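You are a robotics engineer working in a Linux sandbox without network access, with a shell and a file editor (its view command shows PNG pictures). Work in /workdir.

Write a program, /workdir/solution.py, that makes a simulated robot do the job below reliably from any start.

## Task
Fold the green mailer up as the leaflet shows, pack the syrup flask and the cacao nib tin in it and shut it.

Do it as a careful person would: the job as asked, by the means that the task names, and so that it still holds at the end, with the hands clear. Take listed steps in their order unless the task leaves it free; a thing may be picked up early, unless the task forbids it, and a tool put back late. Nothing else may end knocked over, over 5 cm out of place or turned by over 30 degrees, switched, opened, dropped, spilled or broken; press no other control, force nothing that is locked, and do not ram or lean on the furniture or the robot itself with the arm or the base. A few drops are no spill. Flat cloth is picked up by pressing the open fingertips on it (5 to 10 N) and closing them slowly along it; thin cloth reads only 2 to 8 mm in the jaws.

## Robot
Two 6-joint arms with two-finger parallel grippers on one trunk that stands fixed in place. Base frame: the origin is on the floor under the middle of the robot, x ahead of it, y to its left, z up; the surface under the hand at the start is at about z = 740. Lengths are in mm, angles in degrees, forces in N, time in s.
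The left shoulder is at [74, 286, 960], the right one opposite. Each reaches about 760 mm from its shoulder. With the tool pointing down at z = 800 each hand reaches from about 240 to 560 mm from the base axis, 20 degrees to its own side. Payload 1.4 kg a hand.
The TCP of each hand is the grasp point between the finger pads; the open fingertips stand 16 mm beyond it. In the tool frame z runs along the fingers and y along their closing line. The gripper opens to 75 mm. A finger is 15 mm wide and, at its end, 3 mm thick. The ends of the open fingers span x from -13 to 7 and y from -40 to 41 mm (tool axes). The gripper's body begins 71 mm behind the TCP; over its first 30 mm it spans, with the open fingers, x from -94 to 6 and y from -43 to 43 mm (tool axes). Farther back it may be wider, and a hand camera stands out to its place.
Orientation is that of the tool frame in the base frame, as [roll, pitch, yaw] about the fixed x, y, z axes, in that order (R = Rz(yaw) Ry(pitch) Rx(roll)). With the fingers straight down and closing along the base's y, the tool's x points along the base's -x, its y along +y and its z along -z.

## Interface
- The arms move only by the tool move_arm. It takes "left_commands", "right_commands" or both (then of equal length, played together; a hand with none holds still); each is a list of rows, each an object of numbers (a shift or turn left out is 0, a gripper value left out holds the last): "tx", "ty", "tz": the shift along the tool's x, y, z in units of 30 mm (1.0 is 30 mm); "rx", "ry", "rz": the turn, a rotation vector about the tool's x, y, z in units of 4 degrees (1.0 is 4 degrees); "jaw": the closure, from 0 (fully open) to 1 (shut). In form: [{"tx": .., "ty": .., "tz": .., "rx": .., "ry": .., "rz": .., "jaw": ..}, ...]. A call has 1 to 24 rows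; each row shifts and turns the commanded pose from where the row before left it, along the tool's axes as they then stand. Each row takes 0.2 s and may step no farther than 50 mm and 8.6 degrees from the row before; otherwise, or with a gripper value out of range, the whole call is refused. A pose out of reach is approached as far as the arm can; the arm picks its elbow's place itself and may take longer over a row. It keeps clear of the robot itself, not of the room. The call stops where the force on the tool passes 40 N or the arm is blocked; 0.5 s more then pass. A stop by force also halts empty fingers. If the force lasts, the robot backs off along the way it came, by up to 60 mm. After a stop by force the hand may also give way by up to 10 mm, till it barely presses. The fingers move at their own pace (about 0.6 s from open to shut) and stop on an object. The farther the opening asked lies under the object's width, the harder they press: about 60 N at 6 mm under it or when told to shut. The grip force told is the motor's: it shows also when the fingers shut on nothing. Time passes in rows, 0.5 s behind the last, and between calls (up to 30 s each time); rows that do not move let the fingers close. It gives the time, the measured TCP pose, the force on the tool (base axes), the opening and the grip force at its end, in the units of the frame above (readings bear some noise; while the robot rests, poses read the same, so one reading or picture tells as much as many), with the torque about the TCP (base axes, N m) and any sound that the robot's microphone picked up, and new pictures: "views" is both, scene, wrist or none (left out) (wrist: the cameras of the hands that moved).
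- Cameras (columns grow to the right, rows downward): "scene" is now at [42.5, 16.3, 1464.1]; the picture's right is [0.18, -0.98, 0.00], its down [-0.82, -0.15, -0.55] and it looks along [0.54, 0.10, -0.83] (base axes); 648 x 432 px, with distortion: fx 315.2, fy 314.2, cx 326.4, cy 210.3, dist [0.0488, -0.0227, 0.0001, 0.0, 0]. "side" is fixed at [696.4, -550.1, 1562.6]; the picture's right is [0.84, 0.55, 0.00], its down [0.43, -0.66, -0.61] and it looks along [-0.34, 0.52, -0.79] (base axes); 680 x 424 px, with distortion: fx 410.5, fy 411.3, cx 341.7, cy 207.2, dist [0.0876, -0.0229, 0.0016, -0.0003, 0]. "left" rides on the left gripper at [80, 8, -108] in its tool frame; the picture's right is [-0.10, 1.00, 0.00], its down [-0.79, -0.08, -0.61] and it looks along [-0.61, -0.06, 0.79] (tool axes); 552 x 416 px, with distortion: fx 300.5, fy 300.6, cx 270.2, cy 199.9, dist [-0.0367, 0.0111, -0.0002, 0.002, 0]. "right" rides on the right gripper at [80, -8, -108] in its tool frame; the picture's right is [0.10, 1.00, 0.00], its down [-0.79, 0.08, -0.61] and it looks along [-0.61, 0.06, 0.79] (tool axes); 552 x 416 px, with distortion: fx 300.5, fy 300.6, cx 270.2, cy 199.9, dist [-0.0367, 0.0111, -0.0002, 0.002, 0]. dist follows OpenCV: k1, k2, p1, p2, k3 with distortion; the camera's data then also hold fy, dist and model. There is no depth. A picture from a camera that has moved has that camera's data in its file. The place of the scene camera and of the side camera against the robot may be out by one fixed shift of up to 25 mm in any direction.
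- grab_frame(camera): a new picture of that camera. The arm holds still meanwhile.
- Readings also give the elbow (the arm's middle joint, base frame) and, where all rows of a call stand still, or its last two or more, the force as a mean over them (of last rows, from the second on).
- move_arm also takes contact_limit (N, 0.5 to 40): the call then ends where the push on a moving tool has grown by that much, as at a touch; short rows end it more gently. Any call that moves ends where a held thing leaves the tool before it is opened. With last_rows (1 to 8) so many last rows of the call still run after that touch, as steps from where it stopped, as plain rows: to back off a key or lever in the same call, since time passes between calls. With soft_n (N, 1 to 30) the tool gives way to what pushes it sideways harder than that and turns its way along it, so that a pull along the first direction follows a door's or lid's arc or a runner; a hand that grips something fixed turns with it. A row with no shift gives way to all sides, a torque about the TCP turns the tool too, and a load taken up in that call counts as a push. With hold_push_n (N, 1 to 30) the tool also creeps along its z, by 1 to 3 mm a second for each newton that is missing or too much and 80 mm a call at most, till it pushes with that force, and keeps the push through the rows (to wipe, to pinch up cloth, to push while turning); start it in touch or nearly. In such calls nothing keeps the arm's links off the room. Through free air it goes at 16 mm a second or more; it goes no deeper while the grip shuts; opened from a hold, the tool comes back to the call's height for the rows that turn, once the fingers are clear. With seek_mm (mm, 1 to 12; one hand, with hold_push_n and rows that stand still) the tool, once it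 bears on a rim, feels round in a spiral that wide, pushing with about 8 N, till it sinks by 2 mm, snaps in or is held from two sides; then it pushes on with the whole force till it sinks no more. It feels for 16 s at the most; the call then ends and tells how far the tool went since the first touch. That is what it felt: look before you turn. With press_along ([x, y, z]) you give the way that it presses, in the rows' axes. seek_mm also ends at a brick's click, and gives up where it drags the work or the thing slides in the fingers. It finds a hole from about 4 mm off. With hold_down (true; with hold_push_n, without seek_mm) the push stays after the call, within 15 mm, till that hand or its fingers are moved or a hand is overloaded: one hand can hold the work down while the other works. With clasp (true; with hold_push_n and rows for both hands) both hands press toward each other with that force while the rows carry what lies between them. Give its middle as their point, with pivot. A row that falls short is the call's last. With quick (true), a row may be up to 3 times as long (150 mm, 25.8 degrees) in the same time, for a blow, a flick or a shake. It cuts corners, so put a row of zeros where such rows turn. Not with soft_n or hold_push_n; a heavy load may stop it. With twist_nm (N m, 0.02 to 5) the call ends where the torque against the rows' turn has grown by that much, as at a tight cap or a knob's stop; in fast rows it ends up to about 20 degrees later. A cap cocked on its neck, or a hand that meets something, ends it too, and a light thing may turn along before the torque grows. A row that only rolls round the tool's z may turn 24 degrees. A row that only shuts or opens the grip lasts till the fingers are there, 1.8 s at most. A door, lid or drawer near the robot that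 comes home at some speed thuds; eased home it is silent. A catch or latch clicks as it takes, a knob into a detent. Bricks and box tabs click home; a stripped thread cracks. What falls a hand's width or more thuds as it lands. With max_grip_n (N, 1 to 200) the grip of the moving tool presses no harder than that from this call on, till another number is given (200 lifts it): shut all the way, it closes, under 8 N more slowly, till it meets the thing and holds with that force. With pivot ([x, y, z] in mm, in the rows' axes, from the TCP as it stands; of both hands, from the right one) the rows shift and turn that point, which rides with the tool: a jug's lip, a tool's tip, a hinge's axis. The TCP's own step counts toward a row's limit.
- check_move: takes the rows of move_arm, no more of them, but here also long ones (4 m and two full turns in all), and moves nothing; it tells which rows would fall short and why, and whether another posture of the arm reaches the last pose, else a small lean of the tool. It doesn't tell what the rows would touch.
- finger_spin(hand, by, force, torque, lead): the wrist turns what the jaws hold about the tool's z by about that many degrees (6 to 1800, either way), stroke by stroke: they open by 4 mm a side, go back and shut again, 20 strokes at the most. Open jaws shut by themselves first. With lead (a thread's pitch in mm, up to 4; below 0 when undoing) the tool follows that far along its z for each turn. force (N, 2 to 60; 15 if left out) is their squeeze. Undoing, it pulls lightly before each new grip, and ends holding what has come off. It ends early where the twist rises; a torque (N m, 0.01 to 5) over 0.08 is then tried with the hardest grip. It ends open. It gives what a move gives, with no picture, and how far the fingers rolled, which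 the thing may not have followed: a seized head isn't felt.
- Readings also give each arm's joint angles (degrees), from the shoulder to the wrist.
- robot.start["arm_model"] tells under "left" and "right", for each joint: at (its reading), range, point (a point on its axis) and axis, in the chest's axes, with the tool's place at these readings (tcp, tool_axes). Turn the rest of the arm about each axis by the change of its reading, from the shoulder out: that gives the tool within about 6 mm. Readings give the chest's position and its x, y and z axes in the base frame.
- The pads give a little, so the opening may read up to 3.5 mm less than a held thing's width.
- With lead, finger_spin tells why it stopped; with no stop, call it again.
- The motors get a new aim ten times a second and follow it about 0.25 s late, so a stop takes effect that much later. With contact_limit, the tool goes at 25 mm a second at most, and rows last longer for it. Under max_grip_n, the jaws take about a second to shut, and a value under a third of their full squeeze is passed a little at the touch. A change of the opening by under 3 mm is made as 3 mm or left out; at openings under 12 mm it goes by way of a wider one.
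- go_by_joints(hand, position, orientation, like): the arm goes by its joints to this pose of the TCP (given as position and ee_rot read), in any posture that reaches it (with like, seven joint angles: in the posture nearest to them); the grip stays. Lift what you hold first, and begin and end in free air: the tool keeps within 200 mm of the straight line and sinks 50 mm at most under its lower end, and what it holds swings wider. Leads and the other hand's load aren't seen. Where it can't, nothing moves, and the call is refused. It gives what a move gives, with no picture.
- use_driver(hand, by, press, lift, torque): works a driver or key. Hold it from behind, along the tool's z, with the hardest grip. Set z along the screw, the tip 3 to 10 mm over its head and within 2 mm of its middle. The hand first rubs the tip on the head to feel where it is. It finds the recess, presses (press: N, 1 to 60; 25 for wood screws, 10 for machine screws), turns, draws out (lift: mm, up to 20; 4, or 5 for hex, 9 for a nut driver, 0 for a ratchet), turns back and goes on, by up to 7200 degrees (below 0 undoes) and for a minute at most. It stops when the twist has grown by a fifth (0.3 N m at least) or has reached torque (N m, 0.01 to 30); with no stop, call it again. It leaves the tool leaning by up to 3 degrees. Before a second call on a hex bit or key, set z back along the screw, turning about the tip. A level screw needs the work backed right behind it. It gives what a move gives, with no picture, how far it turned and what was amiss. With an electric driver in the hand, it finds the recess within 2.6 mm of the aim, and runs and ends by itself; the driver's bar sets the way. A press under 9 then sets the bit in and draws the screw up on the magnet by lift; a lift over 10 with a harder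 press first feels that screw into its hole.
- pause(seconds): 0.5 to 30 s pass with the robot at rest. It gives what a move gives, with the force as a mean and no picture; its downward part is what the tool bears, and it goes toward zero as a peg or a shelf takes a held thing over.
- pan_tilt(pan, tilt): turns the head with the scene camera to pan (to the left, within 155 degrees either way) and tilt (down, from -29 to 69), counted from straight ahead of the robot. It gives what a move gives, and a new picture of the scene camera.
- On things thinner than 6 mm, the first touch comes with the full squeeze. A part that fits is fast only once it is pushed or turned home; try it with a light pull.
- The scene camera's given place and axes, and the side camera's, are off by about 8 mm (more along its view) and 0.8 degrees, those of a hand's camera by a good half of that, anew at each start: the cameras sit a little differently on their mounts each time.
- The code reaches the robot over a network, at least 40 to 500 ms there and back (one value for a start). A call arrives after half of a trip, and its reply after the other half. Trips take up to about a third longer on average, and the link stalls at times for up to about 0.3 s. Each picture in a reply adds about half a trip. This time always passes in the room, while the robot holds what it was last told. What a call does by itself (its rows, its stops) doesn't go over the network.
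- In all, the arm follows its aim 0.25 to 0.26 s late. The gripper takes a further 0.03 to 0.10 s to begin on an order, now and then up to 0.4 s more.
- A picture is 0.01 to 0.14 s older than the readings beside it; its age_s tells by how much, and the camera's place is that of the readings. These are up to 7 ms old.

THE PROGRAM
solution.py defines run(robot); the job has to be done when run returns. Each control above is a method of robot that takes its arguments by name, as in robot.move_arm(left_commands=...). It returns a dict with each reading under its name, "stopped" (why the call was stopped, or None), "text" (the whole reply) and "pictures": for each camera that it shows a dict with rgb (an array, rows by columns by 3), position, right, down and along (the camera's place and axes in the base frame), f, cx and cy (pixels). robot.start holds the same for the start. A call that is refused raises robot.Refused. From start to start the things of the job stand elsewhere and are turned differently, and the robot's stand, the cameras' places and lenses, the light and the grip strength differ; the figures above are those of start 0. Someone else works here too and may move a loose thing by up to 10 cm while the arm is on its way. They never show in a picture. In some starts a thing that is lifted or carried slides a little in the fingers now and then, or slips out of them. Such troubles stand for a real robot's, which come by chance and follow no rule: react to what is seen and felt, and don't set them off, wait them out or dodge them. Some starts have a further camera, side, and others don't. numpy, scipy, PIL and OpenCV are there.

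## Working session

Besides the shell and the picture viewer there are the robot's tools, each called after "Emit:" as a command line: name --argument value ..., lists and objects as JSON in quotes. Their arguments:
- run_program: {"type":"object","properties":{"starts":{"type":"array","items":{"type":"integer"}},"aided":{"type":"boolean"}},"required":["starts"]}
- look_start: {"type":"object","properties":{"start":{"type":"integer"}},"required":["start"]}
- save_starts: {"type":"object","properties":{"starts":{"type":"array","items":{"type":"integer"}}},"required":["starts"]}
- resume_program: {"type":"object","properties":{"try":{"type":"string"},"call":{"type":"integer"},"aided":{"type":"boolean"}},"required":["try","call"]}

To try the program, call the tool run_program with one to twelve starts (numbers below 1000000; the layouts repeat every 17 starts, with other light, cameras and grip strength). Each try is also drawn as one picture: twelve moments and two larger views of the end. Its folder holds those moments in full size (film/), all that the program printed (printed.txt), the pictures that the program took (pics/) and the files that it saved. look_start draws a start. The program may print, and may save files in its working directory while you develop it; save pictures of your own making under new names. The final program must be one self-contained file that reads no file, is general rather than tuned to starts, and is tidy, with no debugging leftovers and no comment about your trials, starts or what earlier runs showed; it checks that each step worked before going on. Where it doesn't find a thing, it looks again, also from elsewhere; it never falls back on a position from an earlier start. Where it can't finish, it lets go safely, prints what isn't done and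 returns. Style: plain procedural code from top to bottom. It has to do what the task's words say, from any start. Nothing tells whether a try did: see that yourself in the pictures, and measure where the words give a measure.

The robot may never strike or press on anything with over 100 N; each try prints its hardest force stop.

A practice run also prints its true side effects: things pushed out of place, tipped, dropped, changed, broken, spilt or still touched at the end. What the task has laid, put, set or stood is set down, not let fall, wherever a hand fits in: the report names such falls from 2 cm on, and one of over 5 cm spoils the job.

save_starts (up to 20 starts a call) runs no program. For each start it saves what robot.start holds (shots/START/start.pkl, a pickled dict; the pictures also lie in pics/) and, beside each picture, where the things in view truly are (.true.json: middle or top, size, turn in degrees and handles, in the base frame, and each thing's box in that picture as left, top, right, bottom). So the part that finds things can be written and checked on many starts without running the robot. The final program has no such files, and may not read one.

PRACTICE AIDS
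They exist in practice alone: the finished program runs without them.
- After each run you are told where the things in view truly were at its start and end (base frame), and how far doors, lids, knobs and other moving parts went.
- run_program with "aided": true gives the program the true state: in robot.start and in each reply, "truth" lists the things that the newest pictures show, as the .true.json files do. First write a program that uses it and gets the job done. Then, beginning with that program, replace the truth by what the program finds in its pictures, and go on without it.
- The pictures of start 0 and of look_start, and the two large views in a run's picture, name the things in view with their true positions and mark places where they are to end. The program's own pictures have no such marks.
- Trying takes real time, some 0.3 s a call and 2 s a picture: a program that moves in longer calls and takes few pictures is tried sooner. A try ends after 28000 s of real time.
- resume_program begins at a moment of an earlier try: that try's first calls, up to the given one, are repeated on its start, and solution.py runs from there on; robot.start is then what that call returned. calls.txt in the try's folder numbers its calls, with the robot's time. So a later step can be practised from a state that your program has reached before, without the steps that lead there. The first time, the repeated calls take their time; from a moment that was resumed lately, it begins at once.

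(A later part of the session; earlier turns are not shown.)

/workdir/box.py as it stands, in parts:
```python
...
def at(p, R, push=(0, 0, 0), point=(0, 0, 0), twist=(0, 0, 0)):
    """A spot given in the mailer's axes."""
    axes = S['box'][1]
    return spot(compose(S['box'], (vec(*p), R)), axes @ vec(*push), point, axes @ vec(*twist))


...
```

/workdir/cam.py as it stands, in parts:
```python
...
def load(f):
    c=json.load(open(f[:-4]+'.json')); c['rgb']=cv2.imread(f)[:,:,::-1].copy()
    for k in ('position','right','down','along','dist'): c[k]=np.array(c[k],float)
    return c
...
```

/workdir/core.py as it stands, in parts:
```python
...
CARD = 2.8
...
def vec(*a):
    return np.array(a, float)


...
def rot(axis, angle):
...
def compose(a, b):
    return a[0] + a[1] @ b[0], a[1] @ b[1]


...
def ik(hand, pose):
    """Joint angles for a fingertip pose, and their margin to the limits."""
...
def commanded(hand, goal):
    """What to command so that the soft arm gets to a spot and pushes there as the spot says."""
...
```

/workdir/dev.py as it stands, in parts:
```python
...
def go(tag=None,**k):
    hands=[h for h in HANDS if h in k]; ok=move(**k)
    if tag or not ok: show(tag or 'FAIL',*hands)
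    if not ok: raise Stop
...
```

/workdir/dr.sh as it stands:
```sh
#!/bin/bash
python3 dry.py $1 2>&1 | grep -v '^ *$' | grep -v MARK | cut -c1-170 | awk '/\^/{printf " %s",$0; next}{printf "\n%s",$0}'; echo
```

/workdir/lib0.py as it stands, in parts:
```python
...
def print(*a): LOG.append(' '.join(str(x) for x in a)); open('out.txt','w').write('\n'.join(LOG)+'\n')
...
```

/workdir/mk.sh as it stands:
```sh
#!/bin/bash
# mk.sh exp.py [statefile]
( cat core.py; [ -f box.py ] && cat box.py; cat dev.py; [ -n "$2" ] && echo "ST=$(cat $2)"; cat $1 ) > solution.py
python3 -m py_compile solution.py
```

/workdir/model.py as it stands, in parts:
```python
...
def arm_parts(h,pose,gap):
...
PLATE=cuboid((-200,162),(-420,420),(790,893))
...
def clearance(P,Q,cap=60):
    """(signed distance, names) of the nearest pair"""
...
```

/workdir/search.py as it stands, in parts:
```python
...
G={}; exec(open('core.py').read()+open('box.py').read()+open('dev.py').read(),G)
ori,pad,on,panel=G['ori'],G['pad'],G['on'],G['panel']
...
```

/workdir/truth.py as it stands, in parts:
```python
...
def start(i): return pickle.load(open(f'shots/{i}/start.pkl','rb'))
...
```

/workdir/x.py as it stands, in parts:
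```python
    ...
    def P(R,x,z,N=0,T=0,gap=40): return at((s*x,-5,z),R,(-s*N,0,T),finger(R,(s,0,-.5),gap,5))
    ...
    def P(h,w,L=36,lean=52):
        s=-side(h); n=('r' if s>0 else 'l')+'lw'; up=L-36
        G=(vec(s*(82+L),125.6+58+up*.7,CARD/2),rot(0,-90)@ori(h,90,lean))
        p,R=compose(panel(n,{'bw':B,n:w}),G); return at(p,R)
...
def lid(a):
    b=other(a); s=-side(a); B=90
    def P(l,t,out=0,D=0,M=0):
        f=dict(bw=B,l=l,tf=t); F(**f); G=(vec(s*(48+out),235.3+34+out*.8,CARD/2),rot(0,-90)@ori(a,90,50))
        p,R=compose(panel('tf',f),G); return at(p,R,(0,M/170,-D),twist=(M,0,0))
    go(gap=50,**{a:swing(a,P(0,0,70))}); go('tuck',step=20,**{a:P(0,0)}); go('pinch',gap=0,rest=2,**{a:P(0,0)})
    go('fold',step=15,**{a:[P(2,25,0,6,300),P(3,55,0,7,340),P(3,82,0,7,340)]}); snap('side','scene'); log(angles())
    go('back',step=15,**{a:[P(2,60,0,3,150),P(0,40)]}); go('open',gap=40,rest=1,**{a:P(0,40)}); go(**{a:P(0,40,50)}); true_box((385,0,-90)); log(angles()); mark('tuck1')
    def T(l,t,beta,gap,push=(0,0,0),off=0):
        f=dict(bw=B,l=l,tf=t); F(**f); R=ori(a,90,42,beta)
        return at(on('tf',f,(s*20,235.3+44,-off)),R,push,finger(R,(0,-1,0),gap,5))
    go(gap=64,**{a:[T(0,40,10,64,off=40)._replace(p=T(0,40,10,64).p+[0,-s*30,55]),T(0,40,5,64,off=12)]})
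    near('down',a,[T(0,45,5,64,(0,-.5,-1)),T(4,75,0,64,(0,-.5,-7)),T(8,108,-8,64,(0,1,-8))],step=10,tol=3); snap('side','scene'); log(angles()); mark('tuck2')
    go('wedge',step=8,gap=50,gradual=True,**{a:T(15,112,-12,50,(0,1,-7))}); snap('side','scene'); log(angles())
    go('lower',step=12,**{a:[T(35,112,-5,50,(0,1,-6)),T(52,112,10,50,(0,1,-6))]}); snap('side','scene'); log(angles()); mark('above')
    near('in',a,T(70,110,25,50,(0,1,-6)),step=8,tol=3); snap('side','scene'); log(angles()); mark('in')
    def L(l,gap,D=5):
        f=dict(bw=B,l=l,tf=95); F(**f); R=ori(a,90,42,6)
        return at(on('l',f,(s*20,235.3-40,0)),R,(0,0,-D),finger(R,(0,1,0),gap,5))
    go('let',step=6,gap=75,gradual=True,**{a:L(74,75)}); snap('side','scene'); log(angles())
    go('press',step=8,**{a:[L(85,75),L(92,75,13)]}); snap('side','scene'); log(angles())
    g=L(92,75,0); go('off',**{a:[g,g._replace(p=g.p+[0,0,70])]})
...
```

```bash
cd /workdir; cat > t.py <<'E'
from search import *
exec("ST="+open('runs/040_start1/packed.state').read(),G)
class R0: start=pickle.load(open('shots/1/start.pkl','rb'))
G['restore'](R0,G['ST']); SS=G['S']; at=G['at']; commanded=G['commanded']
h='right'; s=1
for xc,yc,yaw,lean in itertools.product((385,400),(0,),(-90,-105,-75),(30,40,50)):
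    SS['box']=G['box_frame']((xc,yc,yaw)); o=[]
    for l,t,D,M in ((0,0,0,0),(3,72,5,340),(3,82,5,340),(3,92,5,340),(3,102,5,340)):
        f=dict(bw=90,l=l,tf=t); p,R=compose(panel('tf',f),(vec(s*52,235.3+34,1.4),rot(0,-90)@ori(h,90,lean)))
        c=commanded(h,at(p,R,(0,M/200,-D),twist=(M,0,0))); q,m=ik(h,c); P={n:v for n,v in arm_parts(h,c,3).items() if n!='upper'}
        o.append((round(m),int(q[2]),int(q[3]),round(clearance(P,{'':PLATE},60)[0])))
    print(xc,yc,yaw,lean,o)
E
python3 t.py 2>&1 | sed 's/np.float64//g'
```

```text
385 0 -90 30 [(27, 71, 60, 60), (16, 158, -62, 48), (-2, 161, -89, 14), (-27, 158, -114, -31), (-44, 151, -132, -47)]
385 0 -90 40 [(36, 81, 51, 60), (12, 162, -67, 50), (-6, 164, -93, 15), (-29, 161, -116, -28), (-45, 155, -132, -42)]
385 0 -90 50 [(42, 89, 42, 60), (11, 164, -72, 52), (-8, 165, -96, 14), (-29, 163, -117, -25), (-44, 157, -131, -32)]
385 0 -105 30 [(38, 85, 49, 60), (22, 152, -55, 39), (4, 155, -84, 5), (-23, 152, -111, -34), (-43, 145, -131, -56)]
385 0 -105 40 [(50, 96, 37, 60), (15, 159, -64, 37), (-2, 161, -90, 4), (-26, 158, -114, -29), (-44, 152, -131, -59)]
385 0 -105 50 [(50, 107, 24, 60), (10, 164, -71, 36), (-8, 165, -95, 5), (-29, 163, -117, -25), (-44, 158, -132, -58)]
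385 0 -75 30 [(12, 52, 75, 60), (15, 159, -63, 60), (-3, 162, -90, 17), (-27, 159, -115, -30), (-44, 152, -131, -25)]
385 0 -75 40 [(17, 59, 70, 60), (15, 159, -65, 60), (-4, 162, -91, 17), (-27, 159, -114, -16), (-43, 153, -130, -11)]
385 0 -75 50 [(21, 65, 67, 60), (17, 157, -66, 60), (-3, 159, -90, 27), (-24, 157, -112, 4), (-40, 151, -127, 10)]
400 0 -90 30 [(25, 66, 63, 60), (18, 156, -61, 55), (0, 158, -88, 16), (-24, 156, -111, -31), (-41, 149, -129, -35)]
400 0 -90 40 [(34, 76, 54, 60), (15, 160, -66, 57), (-4, 162, -91, 15), (-26, 159, -113, -28), (-41, 153, -129, -30)]
400 0 -90 50 [(41, 84, 45, 60), (13, 161, -70, 52), (-6, 163, -93, 13), (-26, 160, -113, -22), (-40, 155, -128, -19)]
400 0 -105 30 [(37, 81, 51, 60), (24, 151, -55, 44), (5, 153, -83, 9), (-21, 150, -108, -34), (-40, 144, -128, -45)]
400 0 -105 40 [(49, 92, 38, 60), (17, 157, -64, 42), (-1, 159, -88, 10), (-24, 156, -111, -30), (-41, 151, -128, -48)]
400 0 -105 50 [(49, 103, 25, 60), (12, 162, -71, 42), (-6, 163, -93, 13), (-26, 161, -114, -26), (-41, 156, -128, -47)]
400 0 -75 30 [(8, 43, 79, 60), (18, 157, -62, 60), (-1, 159, -88, 17), (-24, 157, -112, -18), (-41, 150, -128, -12)]
400 0 -75 40 [(13, 51, 74, 60), (18, 156, -64, 60), (-1, 159, -89, 24), (-23, 156, -111, -3), (-39, 150, -127, 3)]
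400 0 -75 50 [(17, 58, 71, 60), (20, 154, -65, 60), (0, 156, -88, 36), (-21, 154, -108, 19), (-37, 148, -124, 25)]
```

```bash
cd /workdir; python3 - <<'E'
s=open('e19.py').read()
s=s.replace("G=(vec(s*(48+out),235.3+34+out*.8,CARD/2),rot(0,-90)@ori(a,90,50))","G=(vec(s*(48+out*.6),235.3+34+out,CARD/2),rot(0,-90)@ori(a,90,32))")
s=s.replace("P(3,55,0,7,340),P(3,82,0,7,340)","P(1,55,0,7,340),P(0,79,0,6,340)").replace("P(0,0,70)","P(0,0,55)")
s=s.replace("P(0,40)]}); go('open',gap=40,rest=1,**{a:P(0,40)}); go(**{a:P(0,40,50)})","P(0,37)]}); go('open',gap=40,rest=1,**{a:P(0,37)}); go(**{a:P(0,37,45)})").replace("T(0,40,","T(0,37,").replace("T(0,45,","T(0,42,")
open('e19.py','w').write(s)
E
cat steps.py e19.py > x.py; ./mk.sh x.py runs/040_start1/packed.state; ./dr.sh | tail -20 | head -12
```

```text
14 t33 lr 3
15 t37 l 18
16 t39 r 7
17 t41 r 4     ^ tuck
18 t42 r 3 | boxr -1.4 f+1.1 tf 0     ^ pinch
19 t46 r 12 | plate 33.0 j5  r 11 | boxr -1.4 f-1.1 tf 11     ^ fold
20 t48 r 7 | boxr -1.4 f+1.1 tf 6     ^ back
21 t49 r 2     ^ open
22 t50 r 2
23 t52 r 7 | boxr 14.6 f+1.1 tf 6
24 t55 r 10 | boxr 11.5 f+1.1 tf 9
    down t 55.2 r [ 17.3   3.2 165.3] bias [0. 0. 0.] F [-0. -1.  8.] o64 | 
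```

Emit:
resume_program --try "runs/040_start1" --call 260 --aided true

```text
start 1: the program ran to its end; ended at 563 s after 62 calls; force stops 0; side effects: none; picture: runs/041_start1/film.png
truly, at the start (base frame, mm): green mailer middle [377.0, 31.0, 741.0], turned -87.0 degrees; syrup flask middle [363.0, 335.0, 751.0], turned 62.0 degrees; green mailer inside top [381.0, 31.0, 743.0], turned -87.0 degrees; cacao nib tin middle [369.0, -333.0, 750.0], turned 85.0 degrees; green mailer left outer wall middle [370.0, 159.0, 741.0], turned to -0.0 degrees (shut 90.0, open 0.0); green mailer left wall top middle [368.0, 197.0, 741.0], turned to 0.0 degrees (shut 90.0, open 0.0); green mailer right front ear middle [294.0, -89.0, 741.0], turned to -0.0 degrees (shut 90.0, open 0.0); green mailer left inner wall middle [366.0, 234.0, 741.0], turned to 0.0 degrees (shut 90.0, open 0.0); green mailer right outer wall middle [384.0, -97.0, 741.0], turned to -0.0 degrees (shut 90.0, open 0.0); green mailer right wall top middle [386.0, -134.0, 741.0], turned to 0.0 degrees (shut 90.0, open 0.0); green mailer left front ear middle [281.0, 141.0, 741.0], turned to -0.0 degrees (shut 90.0, open 0.0); green mailer right inner wall middle [388.0, -172.0, 741.0], turned to 0.0 degrees (shut 90.0, open 0.0); green mailer left back ear middle [460.0, 151.0, 741.0], turned to 0.0 degrees (shut 90.0, open 0.0); green mailer front wall middle [287.0, 26.0, 741.0], turned to 0.0 degrees (shut 90.0, open 0.0); green mailer right back ear middle [473.0, -79.0, 741.0], turned to 0.0 degrees (shut 90.0, open 0.0); green mailer back wall middle [468.0, 36.0, 741.0], turned to -0.0 degrees (shut 90.0, open 0.0)
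truly, at the end (base frame, mm): green mailer middle [429.0, 15.0, 741.0], turned -89.0 degrees; syrup flask middle [429.0, 18.0, 754.0], turned -88.0 degrees; cacao nib tin middle [426.0, 12.0, 775.0], turned 89.0 degrees; green mailer left wall top middle [427.0, 105.0, 810.0], turned to 91.4 degrees (shut 90.0, open 0.0); green mailer left lid wing middle [423.0, 95.0, 820.0], turned to 95.6 degrees (shut 90.0, open 0.0); green mailer left front ear middle [396.0, 105.0, 774.0], turned to 89.5 degrees (shut 90.0, open 0.0); green mailer left outer wall middle [427.0, 109.0, 776.0], turned to 89.6 degrees (shut 90.0, open 0.0); green mailer left inner wall middle [427.0, 102.0, 776.0], turned to 88.0 degrees (shut 90.0, open 0.0); green mailer right wall top middle [431.0, -75.0, 810.0], turned to 91.9 degrees (shut 90.0, open 0.0); green mailer right lid wing middle [427.0, -64.0, 820.0], turned to 95.3 degrees (shut 90.0, open 0.0); green mailer tuck flap middle [363.0, 14.0, 875.0], turned to 30.0 degrees (shut 90.0, open 0.0); green mailer right outer wall middle [431.0, -78.0, 776.0], turned to 89.6 degrees (shut 90.0, open 0.0); green mailer lid middle [439.0, 15.0, 841.0], turned to 55.0 degrees (shut 90.0, open 0.0); green mailer front wall middle [373.0, 14.0, 776.0], turned to 90.8 degrees (shut 90.0, open 0.0); green mailer back wall middle [485.0, 17.0, 776.0], turned to 90.8 degrees (shut 90.0, open 0.0)
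truly, parts that move: green mailer left outer wall turns from 90 (shut) to 0 (open) degrees: -0 at the start, -0 to 92 on the way, 89.6 at the end; green mailer left wall top turns from 90 (shut) to 0 (open) degrees: 0 at the start, 0 to 92.7 on the way, 91.4 at the end; green mailer right front ear turns from 90 (shut) to 0 (open) degrees: -0 at the start, -0 to 89.6 on the way, 89.5 at the end; green mailer left inner wall turns from 90 (shut) to 0 (open) degrees: 0 at the start, 0 to 111.2 on the way, 88 at the end; green mailer right outer wall turns from 90 (shut) to 0 (open) degrees: -0 at the start, -0 to 90.1 on the way, 89.6 at the end; green mailer right wall top turns from 90 (shut) to 0 (open) degrees: 0 at the start, 0 to 93.1 on the way, 91.9 at the end; green mailer left front ear turns from 90 (shut) to 0 (open) degrees: -0 at the start, -0 to 105.3 on the way, 89.5 at the end; green mailer right inner wall turns from 90 (shut) to 0 (open) degrees: 0 at the start, 0 to 112.9 on the way, 87.5 at the end
```

```bash
cd /workdir; cut -c1-230 runs/041_start1/out.txt; ls runs/041_start1/pics | grep side.png | tr '\n' ' '
```

```text
wing t 476.0 | l [-117.2   58.5  133. ] lag [-0.8 -2.  -4.5] F [-1.1  0.5  0.5] o 52 | r [116.4  60.5 132.3] lag [ 1.6 -4.  -3.8] F [0.9 2.3 0.1] o 49 | box(368,5,741,-90,t0)
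pinch t 478.0 | l [-117.6   56.9  132. ] lag [-0.4 -0.4 -3.5] F [-0.9 -0.7  1.4] o 2 | r [117.1  58.4 130.6] lag [ 0.9 -1.9 -2.1] F [ 0.6 -0.4  1.7] o 2 | box(371,4,742,-89,t0)
turn t 482.5 | l [-70.4  25.7 133.2] lag [ 4.2 -1.5 -4.7] F [-2.  -0.5 -1.5] o 2 | r [105.2  30.2 130.2] lag [ 2.2  0.8 -1.7] F [-0.2 -0.7  2.1] o 2 | box(386,5,742,-92,t0) llw=118 rlw=42
turn t 487.3 | l [-102.    29.4  130.5] lag [ 2.  -4.1 -2. ] F [ 0.3  1.5 -0.6] o 2 | r [ 67.5  26.6 131.4] lag [-1.3 -2.5 -2.9] F [ 2.5 -1.3  0.9] o 2 | box(389,4,742,-92,t0) llw=63 rlw=114
turn t 490.3 | l [-102.    29.4  130.5] lag [ 2.  -4.1 -2. ] F [0.4 1.7 0.5] o 2 | r [ 99.3  29.9 131.4] lag [ 0.7 -4.6 -2.9] F [ 0.9 -1.   3.7] o 2 | box(389,4,742,-91,t0) llw=62 rlw=59
open t 491.7 | l [-101.5   24.7  127.3] lag [1.5 0.7 1.2] F [ 0.1 -0.2  0.2] o 30 | r [ 98.1  29.7 131.8] lag [ 1.9 -4.4 -3.3] F [0.5 0.1 1. ] o 30 | box(389,4,741,-91,t0) llw=60 rlw=58
box(389,4,741,-91,t0)
MARK wings1 t 492.9 calls 10
in t 497.8 | l [-111.8   21.5  133.2] lag [-0.2 -1.6 -0.7] F [-0.3  3.1 -1.3] o 54 | r [111.1  25.1 134.7] lag [ 0.9 -5.2 -2.2] F [0.7 1.7 0.2] o 54 | box(389,4,741,-91,t0) llw=63
push t 499.8 | l [-66.4  12.2 138. ] lag [-7.6  3.7 -5.5] F [-0.6  1.7  0. ] o 54 | r [ 66.1  14.4 139.3] lag [ 7.9  1.5 -6.8] F [ 1.  -0.6  0. ] o 54 | box(390,4,741,-91,t0) l=-2 llw=114 rlw=111
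box(390,4,741,-91,t0)
squeeze t 504.3 | l [-44.9  48.8 136.4] lag [ 3.9  4.1 -3.9] F [-3.  -0.7  1.7] o 7 | r [ 44.   49.6 136.7] lag [-3.   3.3 -4.2] F [ 3.9 -2.   1.8] o 8 | box(387,1,741,-89,t0) bw=90 llw=172 rlw=172
box(387,1,741,-89,t0)
open t 507.4 | l [-79.   14.5 131.3] lag [-1.   1.4  1.2] F [-0.1 -0.3 -0.6] o 54 | r [ 78.1  15.8 129.9] lag [1.9 0.1 2.6] F [ 0.   0.6 -0.2] o 54 | box(389,1,741,-89,t0) llw=103 rlw=104
box(389,1,741,-89,t0) llw=96 rlw=96
MARK wings2 t 508.9 calls 21
tuck t 518.0 | r [ 50.   55.5 218.2] lag [-2.  1. -4.] F [0.  1.6 0.6] o 50 | box(389,1,741,-89,t0)
pinch t 519.6 | r [ 50.6  54.2 214.8] lag [-2.6  2.3 -0.6] F [0.1 0.6 2.3] o 2 | box(389,1,742,-89,t0) tf=2
fold t 522.8 | r [ 46.1  27.4 190.8] lag [ 1.9 -4.3 -4.1] F [ 0.6 -0.8  6.2] o 2 | box(390,1,743,-89,t1) bw=89 rlw=95 tf=81
box(390,1,743,-89,t1) tf=82
back t 525.9 | r [ 51.3  33.7 206.1] lag [-3.3  2.3  1.3] F [ 1.8 -1.5  0.1] o 2 | box(390,3,742,-89,t0) tf=40
open t 527.3 | r [ 49.2  35.1 208.8] lag [-1.2  0.9 -1.5] F [ 0.6 -0.9 -0.8] o 40 | box(390,4,741,-89,t0)
box(390,4,741,-89,t0)
MARK tuck1 t 528.5 calls 33
down t 536.9 r [ 20.8   9.1 160.3] bias [-13.4   1.8  27.4] F [-1.1  2.5  0.7] o64 | box(430,13,741,-85,t0) bw=91 fw=90 l=37 lwt=91 riw=88 tf=48
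box(430,13,741,-85,t0)
MARK tuck2 t 536.9 calls 40
wedge t 540.2 | r [ 25.3  -5.9 134.2] lag [-5.3 -2.  16.9] F [-0.4 -1.4  1.6] o 49 | box(433,13,741,-84,t0) l=52 tf=52
box(433,13,741,-84,t0)
lower t 543.2 | r [ 30.8 -39.5  83.6] lag [-10.8  -3.9  12.5] F [-2.2  3.4  0.9] o 49 | box(431,12,741,-85,t0) l=78 tf=42
box(431,12,741,-85,t0)
MARK above t 543.2 calls 46
in t 548.9 r [ 25.1 -52.8  58.9] bias [-13.7  -2.1  13.6] F [-0.1 -0.9  3.2] o49 | box(430,11,741,-85,t0) l=87 tf=39
box(430,11,741,-85,t0)
MARK in t 548.9 calls 52
let t 552.2 | r [ 30.8 -18.5  77.5] lag [-10.8   8.4  13.5] F [-1.1  0.   0.5] o 75 | box(423,9,741,-88,t0) tf=38
box(423,9,741,-88,t0)
press t 555.2 | r [ 22.9 -14.2  77.4] lag [-2.9  1.  -7.9] F [ 6.2 -3.6 23.6] o 75 | box(424,10,741,-88,t0) bw=90 l=88 tf=14
box(424,10,741,-88,t0) fw=91
off t 558.3 | r [ 21.3 -15.3 134.3] lag [-1.3  2.1  5.2] F [-0.9  1.  -1.8] o 75 | box(429,15,741,-89,t0) bw=91 l=55 tf=30
box(429,15,741,-89,t0)
328_side.png 331_side.png 342_side.png 353_side.png 356_side.png 359_side.png 365_side.png 368_side.png 371_side.png 375_side.png 
```

```bash
cd /workdir; ls; cat e19.py; cat steps.py
```

```text
L.py
__pycache__
box.py
cal.pkl
cam.py
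core.py
crop.py
dev.py
dr.sh
dry.py
drydir
e1.py
e10.py
e11.py
e12.py
e13.py
e14.py
e15.py
e16.py
e17.py
e18.py
e19.py
e2.py
e3.py
e4.py
e5.py
e6.py
e7.py
e8.py
e9.py
fitk.py
geo.py
last.sh
lib0.py
mk.sh
model.py
mont.py
pics
runs
search.py
shots
solution.py
start0
steps.py
t.py
t2.py
truth.py
v
vis0.py
x.py
def sounds(): return [l for l in S['reply']['text'].split('\n') if not l.startswith(('t:','left','right','chest','head'))]
def seat(a,F_=24):
    s=-side(a); R=ori(a,-86,47); P=lambda z,F=0: at((s*66,-3,z),R,(0,0,-F),(-5,0,0))
    go(gap=0,**{a:[P(100)]}); go('seat',step=8,rest=1,**{a:[P(78),P(72,F_)]}); go('seated',**{a:[P(76),P(100)]})
def scoop(a):
    s=-side(a); gap=40
    def P(R,x,z,N=0,T=0,gap=40): return at((s*x,-5,z),R,(-s*N,0,T),finger(R,(s,0,-.5),gap,5))
    R1=pad(a,12,5,10); R2=pad(a,30,5,10); R3=pad(a,55,5,10)
    go(gap=gap,**{a:[at((s*200,0,90),ori(a,-60,35)),P(R1,245,60)]})
    go('down',step=20,**{a:[P(R1,243,14),P(R1,243,0,0,-2.5)]}); z0=local(here(a))[0][2]
    go('lift',step=4,**{a:[P(R1,236,z0,2,-2.5),P(R1,236,z0,3.5,-2.5),P(R1,236,z0,3,0),P(R1,235,z0+16,3,1)]})
    go('off',step=12,**{a:[P(R1,235,z0+16),P(R1,250,z0+18),P(R2,246,z0+10),P(R2,244,z0+1,0,-2.5)]})
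    go('scoop',step=6,**{a:[P(R2,236,z0+1,3.5,-2.5),P(R3,235,z0+2,3.5,-2),P(R3,215,z0+2,2.5,-1)]})
def wrap(a):
    b=other(a); s=-side(a); w='r' if s>0 else 'l'; n=(w+'ow',w+'wt',w+'iw')
    def G(*f): S['folds'].update(zip(n,f)); F(**{w+'fe':90,w+'be':90})
    G(85,0,0); go('w1',step=15,gap=58,gradual=True,**{a:[W(a,66,170,40),W(a,62,125,50,1)]})
    G(90,45,10); near('w2',a,W(a,52,99,54,2.5,1.5),step=12,mask=(1,0,1))
    G(90,97,25); go('w4',step=12,**{a:[W(a,25,98,56,2,3),W(a,0,98,55,0,4)]}); snap('side')
    G(90,90,68); go('w6',step=6,gap=35,gradual=True,**{a:[W(a,0,97,35,0,4,46),W(a,0,96,13,0,3,35)]}); near('w7',a,W(a,0,96,13,0,1,35),mask=(0,1,1),tries=2); log('   ',tab(a))
    g=S['aim'][a]; g=g._replace(p=g.p+S['box'][1]@[-s*5,0,0],point=np.zeros(3),push=np.zeros(6))
    G(90,90,90); go('w8',gap=0,gradual=True,step=4,max_grip_n=200,rest=4,**{a:g}); log('   ',tab(a))
    for k in range(2):
        if S['reply'][a+'_opening']>10: go('again',gap=0,rest=6,**{a:g}); log('   ',tab(a))
def thing(name,guess):
    if dry(): return guess
    snap('scene'); t=[t for t in S['reply']['truth'] if t['name']==name]
    return (*t[0]['centre'][:2],t[0]['yaw']) if t else guess
def swing(h,goal,n=6):
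    a,b=[ik(h,(g.p-g.R@g.point,g.R))[0] for g in (S['aim'][h],goal)]
    return [spot((p,R)) for p,R in zip(*chain(h,np.linspace(a,b,n+1)[1:-1])[:2])]+[goal]
def pack(a,name,guess,floor):
    x,y,yaw=thing(name,guess); s=-side(a); lean=15
    q=lambda R:ik(a,(vec(x,y,750),R))
    R=min([rot(2,yaw+k)@ori(a,90,lean) for k in (0,180)],key=lambda R:abs(q(R)[0][5]+50)+1000*(q(R)[1]<8))
    P=lambda z,F=0: spot((vec(x,y,TABLE+z),R),(0,0,-F)); log(name,R[:,1],yaw)
    go(gap=75,**{a:swing(a,P(110))+[P(40)]}); near('at',a,P(8),step=15,tol=2); g=S['aim'][a]
    go('grip',gap=0,max_grip_n=25,rest=5,**{a:g}); z=here(a).p[2]-TABLE
    Q=lambda h,F=0,x=0: at((s*x,6-h*.14,z+floor+h+3),ori(a,90,lean,8),(0,0,-F))
    go(**{a:P(110)}); go('carry',**{a:swing(a,Q(110-floor,0,100))+[Q(100-floor)]}); near('over',a,Q(15),tol=2,step=20); snap('side',a)
    bias=S['aim'][a].p-Q(15).p; g=Q(-1,2); g=g._replace(p=g.p+bias)
    go('down',step=8,**{a:g}); go('let',gap=60,rest=3,**{a:g._replace(push=np.zeros(6))})
    go('up',**{a:[Q(100-floor),Q(130-floor,0,215)]}); snap('scene'); log([(t['name'],t['centre'],t['yaw']) for t in S['reply'].get('truth',[]) if t['name']==name])
def both(f): return {h:f(h) for h in HANDS}
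def wall_angle(): return (not dry() and ang('bw')) or 85
def wings():
    B=90
    def P(h,w,L=36,lean=52):
        s=-side(h); n=('r' if s>0 else 'l')+'lw'; up=L-36
        G=(vec(s*(82+L),125.6+58+up*.7,CARD/2),rot(0,-90)@ori(h,90,lean))
        p,R=compose(panel(n,{'bw':B,n:w}),G); return at(p,R)
    go(gap=50,**both(lambda h:swing(h,P(h,0,90)))); go('wing',step=20,**both(lambda h:P(h,0)))
    go('pinch',gap=0,max_grip_n=200,rest=2,**both(lambda h:P(h,0))); S['box']=box_frame((385,0,-90))
    def turn(*W): F(llw=W[-1][0],rlw=W[-1][1]); go('turn',step=15,left=[P('left',w[0]) for w in W],right=[P('right',w[1]) for w in W])
    turn((25,25),(50,45),(82,45),(116,45)); turn((85,52),(60,60),(60,88),(60,116)); turn((60,88),(60,60))
    go('open',gap=30,rest=1,**both(lambda h:P(h,60))); go(**both(lambda h:P(h,60,80))); snap('scene'); log(angles()); mark('wings1')
    def Q(h,x,front,gap,N=0):
        s=-side(h); R=rot(0,-90)@ori(h,90,65); p,R=compose(panel('l',{'bw':B}),(vec(s*x,125.6+62,front),R))
        return at(p,R,(-s*N,0,0),finger(R,(0,-1,0),gap))
    go(gap=54,**both(lambda h:[Q(h,165,70,54),Q(h,150,38,54)])); go('in',step=15,**both(lambda h:Q(h,112,38,54)))
    F(rlw=100,llw=100); go('push',step=8,**both(lambda h:[Q(h,96,41,54,2),Q(h,74,42,54,4)])); snap('side','scene'); log(angles())
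    F(rlw=172,llw=172); go('squeeze',step=5,gap=0,gradual=True,rest=2,**both(lambda h:[Q(h,54,33,40,3),Q(h,45,21,24,1.5),Q(h,41,5,6)])); snap('side','scene'); log(angles())
    F(rlw=93,llw=93); go('open',step=10,gap=54,gradual=True,**both(lambda h:[Q(h,48,25,28),Q(h,80,42,54)])); go(**both(lambda h:Q(h,150,40,54))); snap('scene'); log(angles()); mark('wings2')
def lid(a):
    b=other(a); s=-side(a); B=90
    def P(l,t,out=0,D=0,M=0):
        f=dict(bw=B,l=l,tf=t); F(**f); G=(vec(s*(48+out*.6),235.3+34+out,CARD/2),rot(0,-90)@ori(a,90,32))
        p,R=compose(panel('tf',f),G); return at(p,R,(0,M/170,-D),twist=(M,0,0))
    go(gap=50,**{a:swing(a,P(0,0,55))}); go('tuck',step=20,**{a:P(0,0)}); go('pinch',gap=0,rest=2,**{a:P(0,0)})
    go('fold',step=15,**{a:[P(2,25,0,6,300),P(1,55,0,7,340),P(0,79,0,6,340)]}); snap('side','scene'); log(angles())
    go('back',step=15,**{a:[P(2,60,0,3,150),P(0,37)]}); go('open',gap=40,rest=1,**{a:P(0,37)}); go(**{a:P(0,37,45)}); true_box((385,0,-90)); log(angles()); mark('tuck1')
    def T(l,t,beta,gap,push=(0,0,0),off=0):
        f=dict(bw=B,l=l,tf=t); F(**f); R=ori(a,90,42,beta)
        return at(on('tf',f,(s*20,235.3+44,-off)),R,push,finger(R,(0,-1,0),gap,5))
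    go(gap=64,**{a:[T(0,37,10,64,off=40)._replace(p=T(0,37,10,64).p+[0,-s*30,55]),T(0,37,5,64,off=12)]})
    near('down',a,[T(0,42,5,64,(0,-.5,-1)),T(4,75,0,64,(0,-.5,-7)),T(8,108,-8,64,(0,1,-8))],step=10,tol=3); snap('side','scene'); log(angles()); mark('tuck2')
    go('wedge',step=8,gap=50,gradual=True,**{a:T(15,112,-12,50,(0,1,-7))}); snap('side','scene'); log(angles())
    go('lower',step=12,**{a:[T(35,112,-5,50,(0,1,-6)),T(52,112,10,50,(0,1,-6))]}); snap('side','scene'); log(angles()); mark('above')
    near('in',a,T(70,110,25,50,(0,1,-6)),step=8,tol=3); snap('side','scene'); log(angles()); mark('in')
    def L(l,gap,D=5):
        f=dict(bw=B,l=l,tf=95); F(**f); R=ori(a,90,42,6)
        return at(on('l',f,(s*20,235.3-40,0)),R,(0,0,-D),finger(R,(0,1,0),gap,5))
    go('let',step=6,gap=75,gradual=True,**{a:L(74,75)}); snap('side','scene'); log(angles())
    go('press',step=8,**{a:[L(85,75),L(92,75,13)]}); snap('side','scene'); log(angles())
    g=L(92,75,0); go('off',**{a:[g,g._replace(p=g.p+[0,0,70])]})
def main(robot):
    restore(robot,ST); S['folds'].update(fw=90,bw=90); a='right'; b='left'; true_box((368,5,-90))
    wings(); true_box((385,0,-90)); go(left=swing(b,park(b))); lid(a)
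    go(right=park(a)); snap('side','scene'); log(angles())
def F(**k): S['folds'].update(k)
def holder(b,x,lean,back=18,gap=30):
    s=side(b); Rb=ori(b,0,lean,back)
    return lambda z,F=0,N=0: at((-s*x-s*z*lean/150,-3-z*.15,z),Rb,(s*N,0,-F),finger(Rb,(-s,0,-.5),gap))
def hold(b,*k):
    H=holder(b,*k); go(gap=k[3] if len(k)>3 else 30,**{b:[H(130),H(40)]}); go('hold',step=15,**{b:[H(8),H(3,18)]})
def unhold(b,*k):
    H=holder(b,*k); go(**{b:[H(8),H(130)]})
def ear_spot(a,t,e,f,F):
    s=-side(a); wall='bw' if t>0 else 'fw'; ear=('r' if s>0 else 'l')+wall[0]+'e'
    R=rot(2,-s*14)@ori(a,-66,43) if t>0 else rot(2,s*10)@ori(a,-84,43)
    f={wall:f,ear:e}; return at(on(ear,f,(s*124,t*83,-3)),R,F*panel(ear,f)[1][:,2])
def overfold(a,t):
    s=-side(a); wall='bw' if t>0 else 'fw'; ear=('r' if s>0 else 'l')+wall[0]+'e'; E=lambda *k:ear_spot(a,t,*k); R=E(0,0,0).R; R=S['box'][1].T@R
    go(gap=0,**{a:[at((s*160,t*40,70),R),at((s*125,t*45,42),R)]})
    F(**{wall:58,ear:158}); near('over',a,[E(80,60,1),E(115,60,2),E(140,60,2),E(162,60,2)],step=12,mask=(1,1,0),tol=5,tries=1); snap('side')
    F(**{wall:55,ear:82}); go('out',step=20,**{a:[E(125,60,1),E(90,60,0),at((s*140,t*40,45),R)]})
def door_spot(a,angle,r,lean,F):
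    s=-side(a); c,n=np.cos(np.radians(angle)),np.sin(np.radians(angle)); R=rot(0,angle/10)@pad(a,lean)
    return at((s*(93.2+r*c+1.4*n),-5,1.4+r*n-1.4*c),R,(-s*F*n,0,F*c),finger(R,(s,0,-.5),75,5))
def raise_wall(a,t):
    s=-side(a); wall='bw' if t>0 else 'fw'; R=ori(a,-90,47); gap=24
    P=lambda y,z,F=0,N=0: at((s*74,t*y,z),R,(0,-t*N,-F),finger(R,(0,t,0),gap,-5))
    go(gap=gap,**{a:[P(54,98)]}); go('on',step=8,**{a:[P(54,78),P(54,70,4)]})
    F(**{wall:80}); go('wall',step=8,**{a:[P(42,68,5,.5),P(26,66,5,.5)]})
    g=here(a); F(**{wall:68}); go('left',step=12,**{a:[g._replace(p=g.p+[0,0,8]),g._replace(p=g.p+[0,0,32])]})
def rails(b):
    s=-side(b); R=ori(b,-90,47); P=lambda z,F=0: at((s*72,0,z),R,(0,0,-F),(-5,0,0))
    go(gap=75,**{b:[P(95)]}); near('over',b,P(82),tol=2,tries=2,mask=(0,1,0)); bias=S['aim'][b].p-P(82).p; Q=lambda *k:P(*k)._replace(p=P(*k).p+bias)
    go('touch',step=6,**{b:[Q(74),Q(68,8)]}); snap('side',b)
    F(fw=90,bw=90); go('rails',step=1.5,gap=50,gradual=True,**{b:Q(66,12)})
    go('rails',step=1.5,gap=30,gradual=True,**{b:Q(62,15)}); snap('side',b)
def W(a,lean,x,z,N=0,T=0,gap=58):
    s=-side(a); R=rot(0,20)@pad(a,lean); return at((s*x,-14,z),R,(-s*N,0,-T),finger(R,(s,0,-.5),gap))
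```

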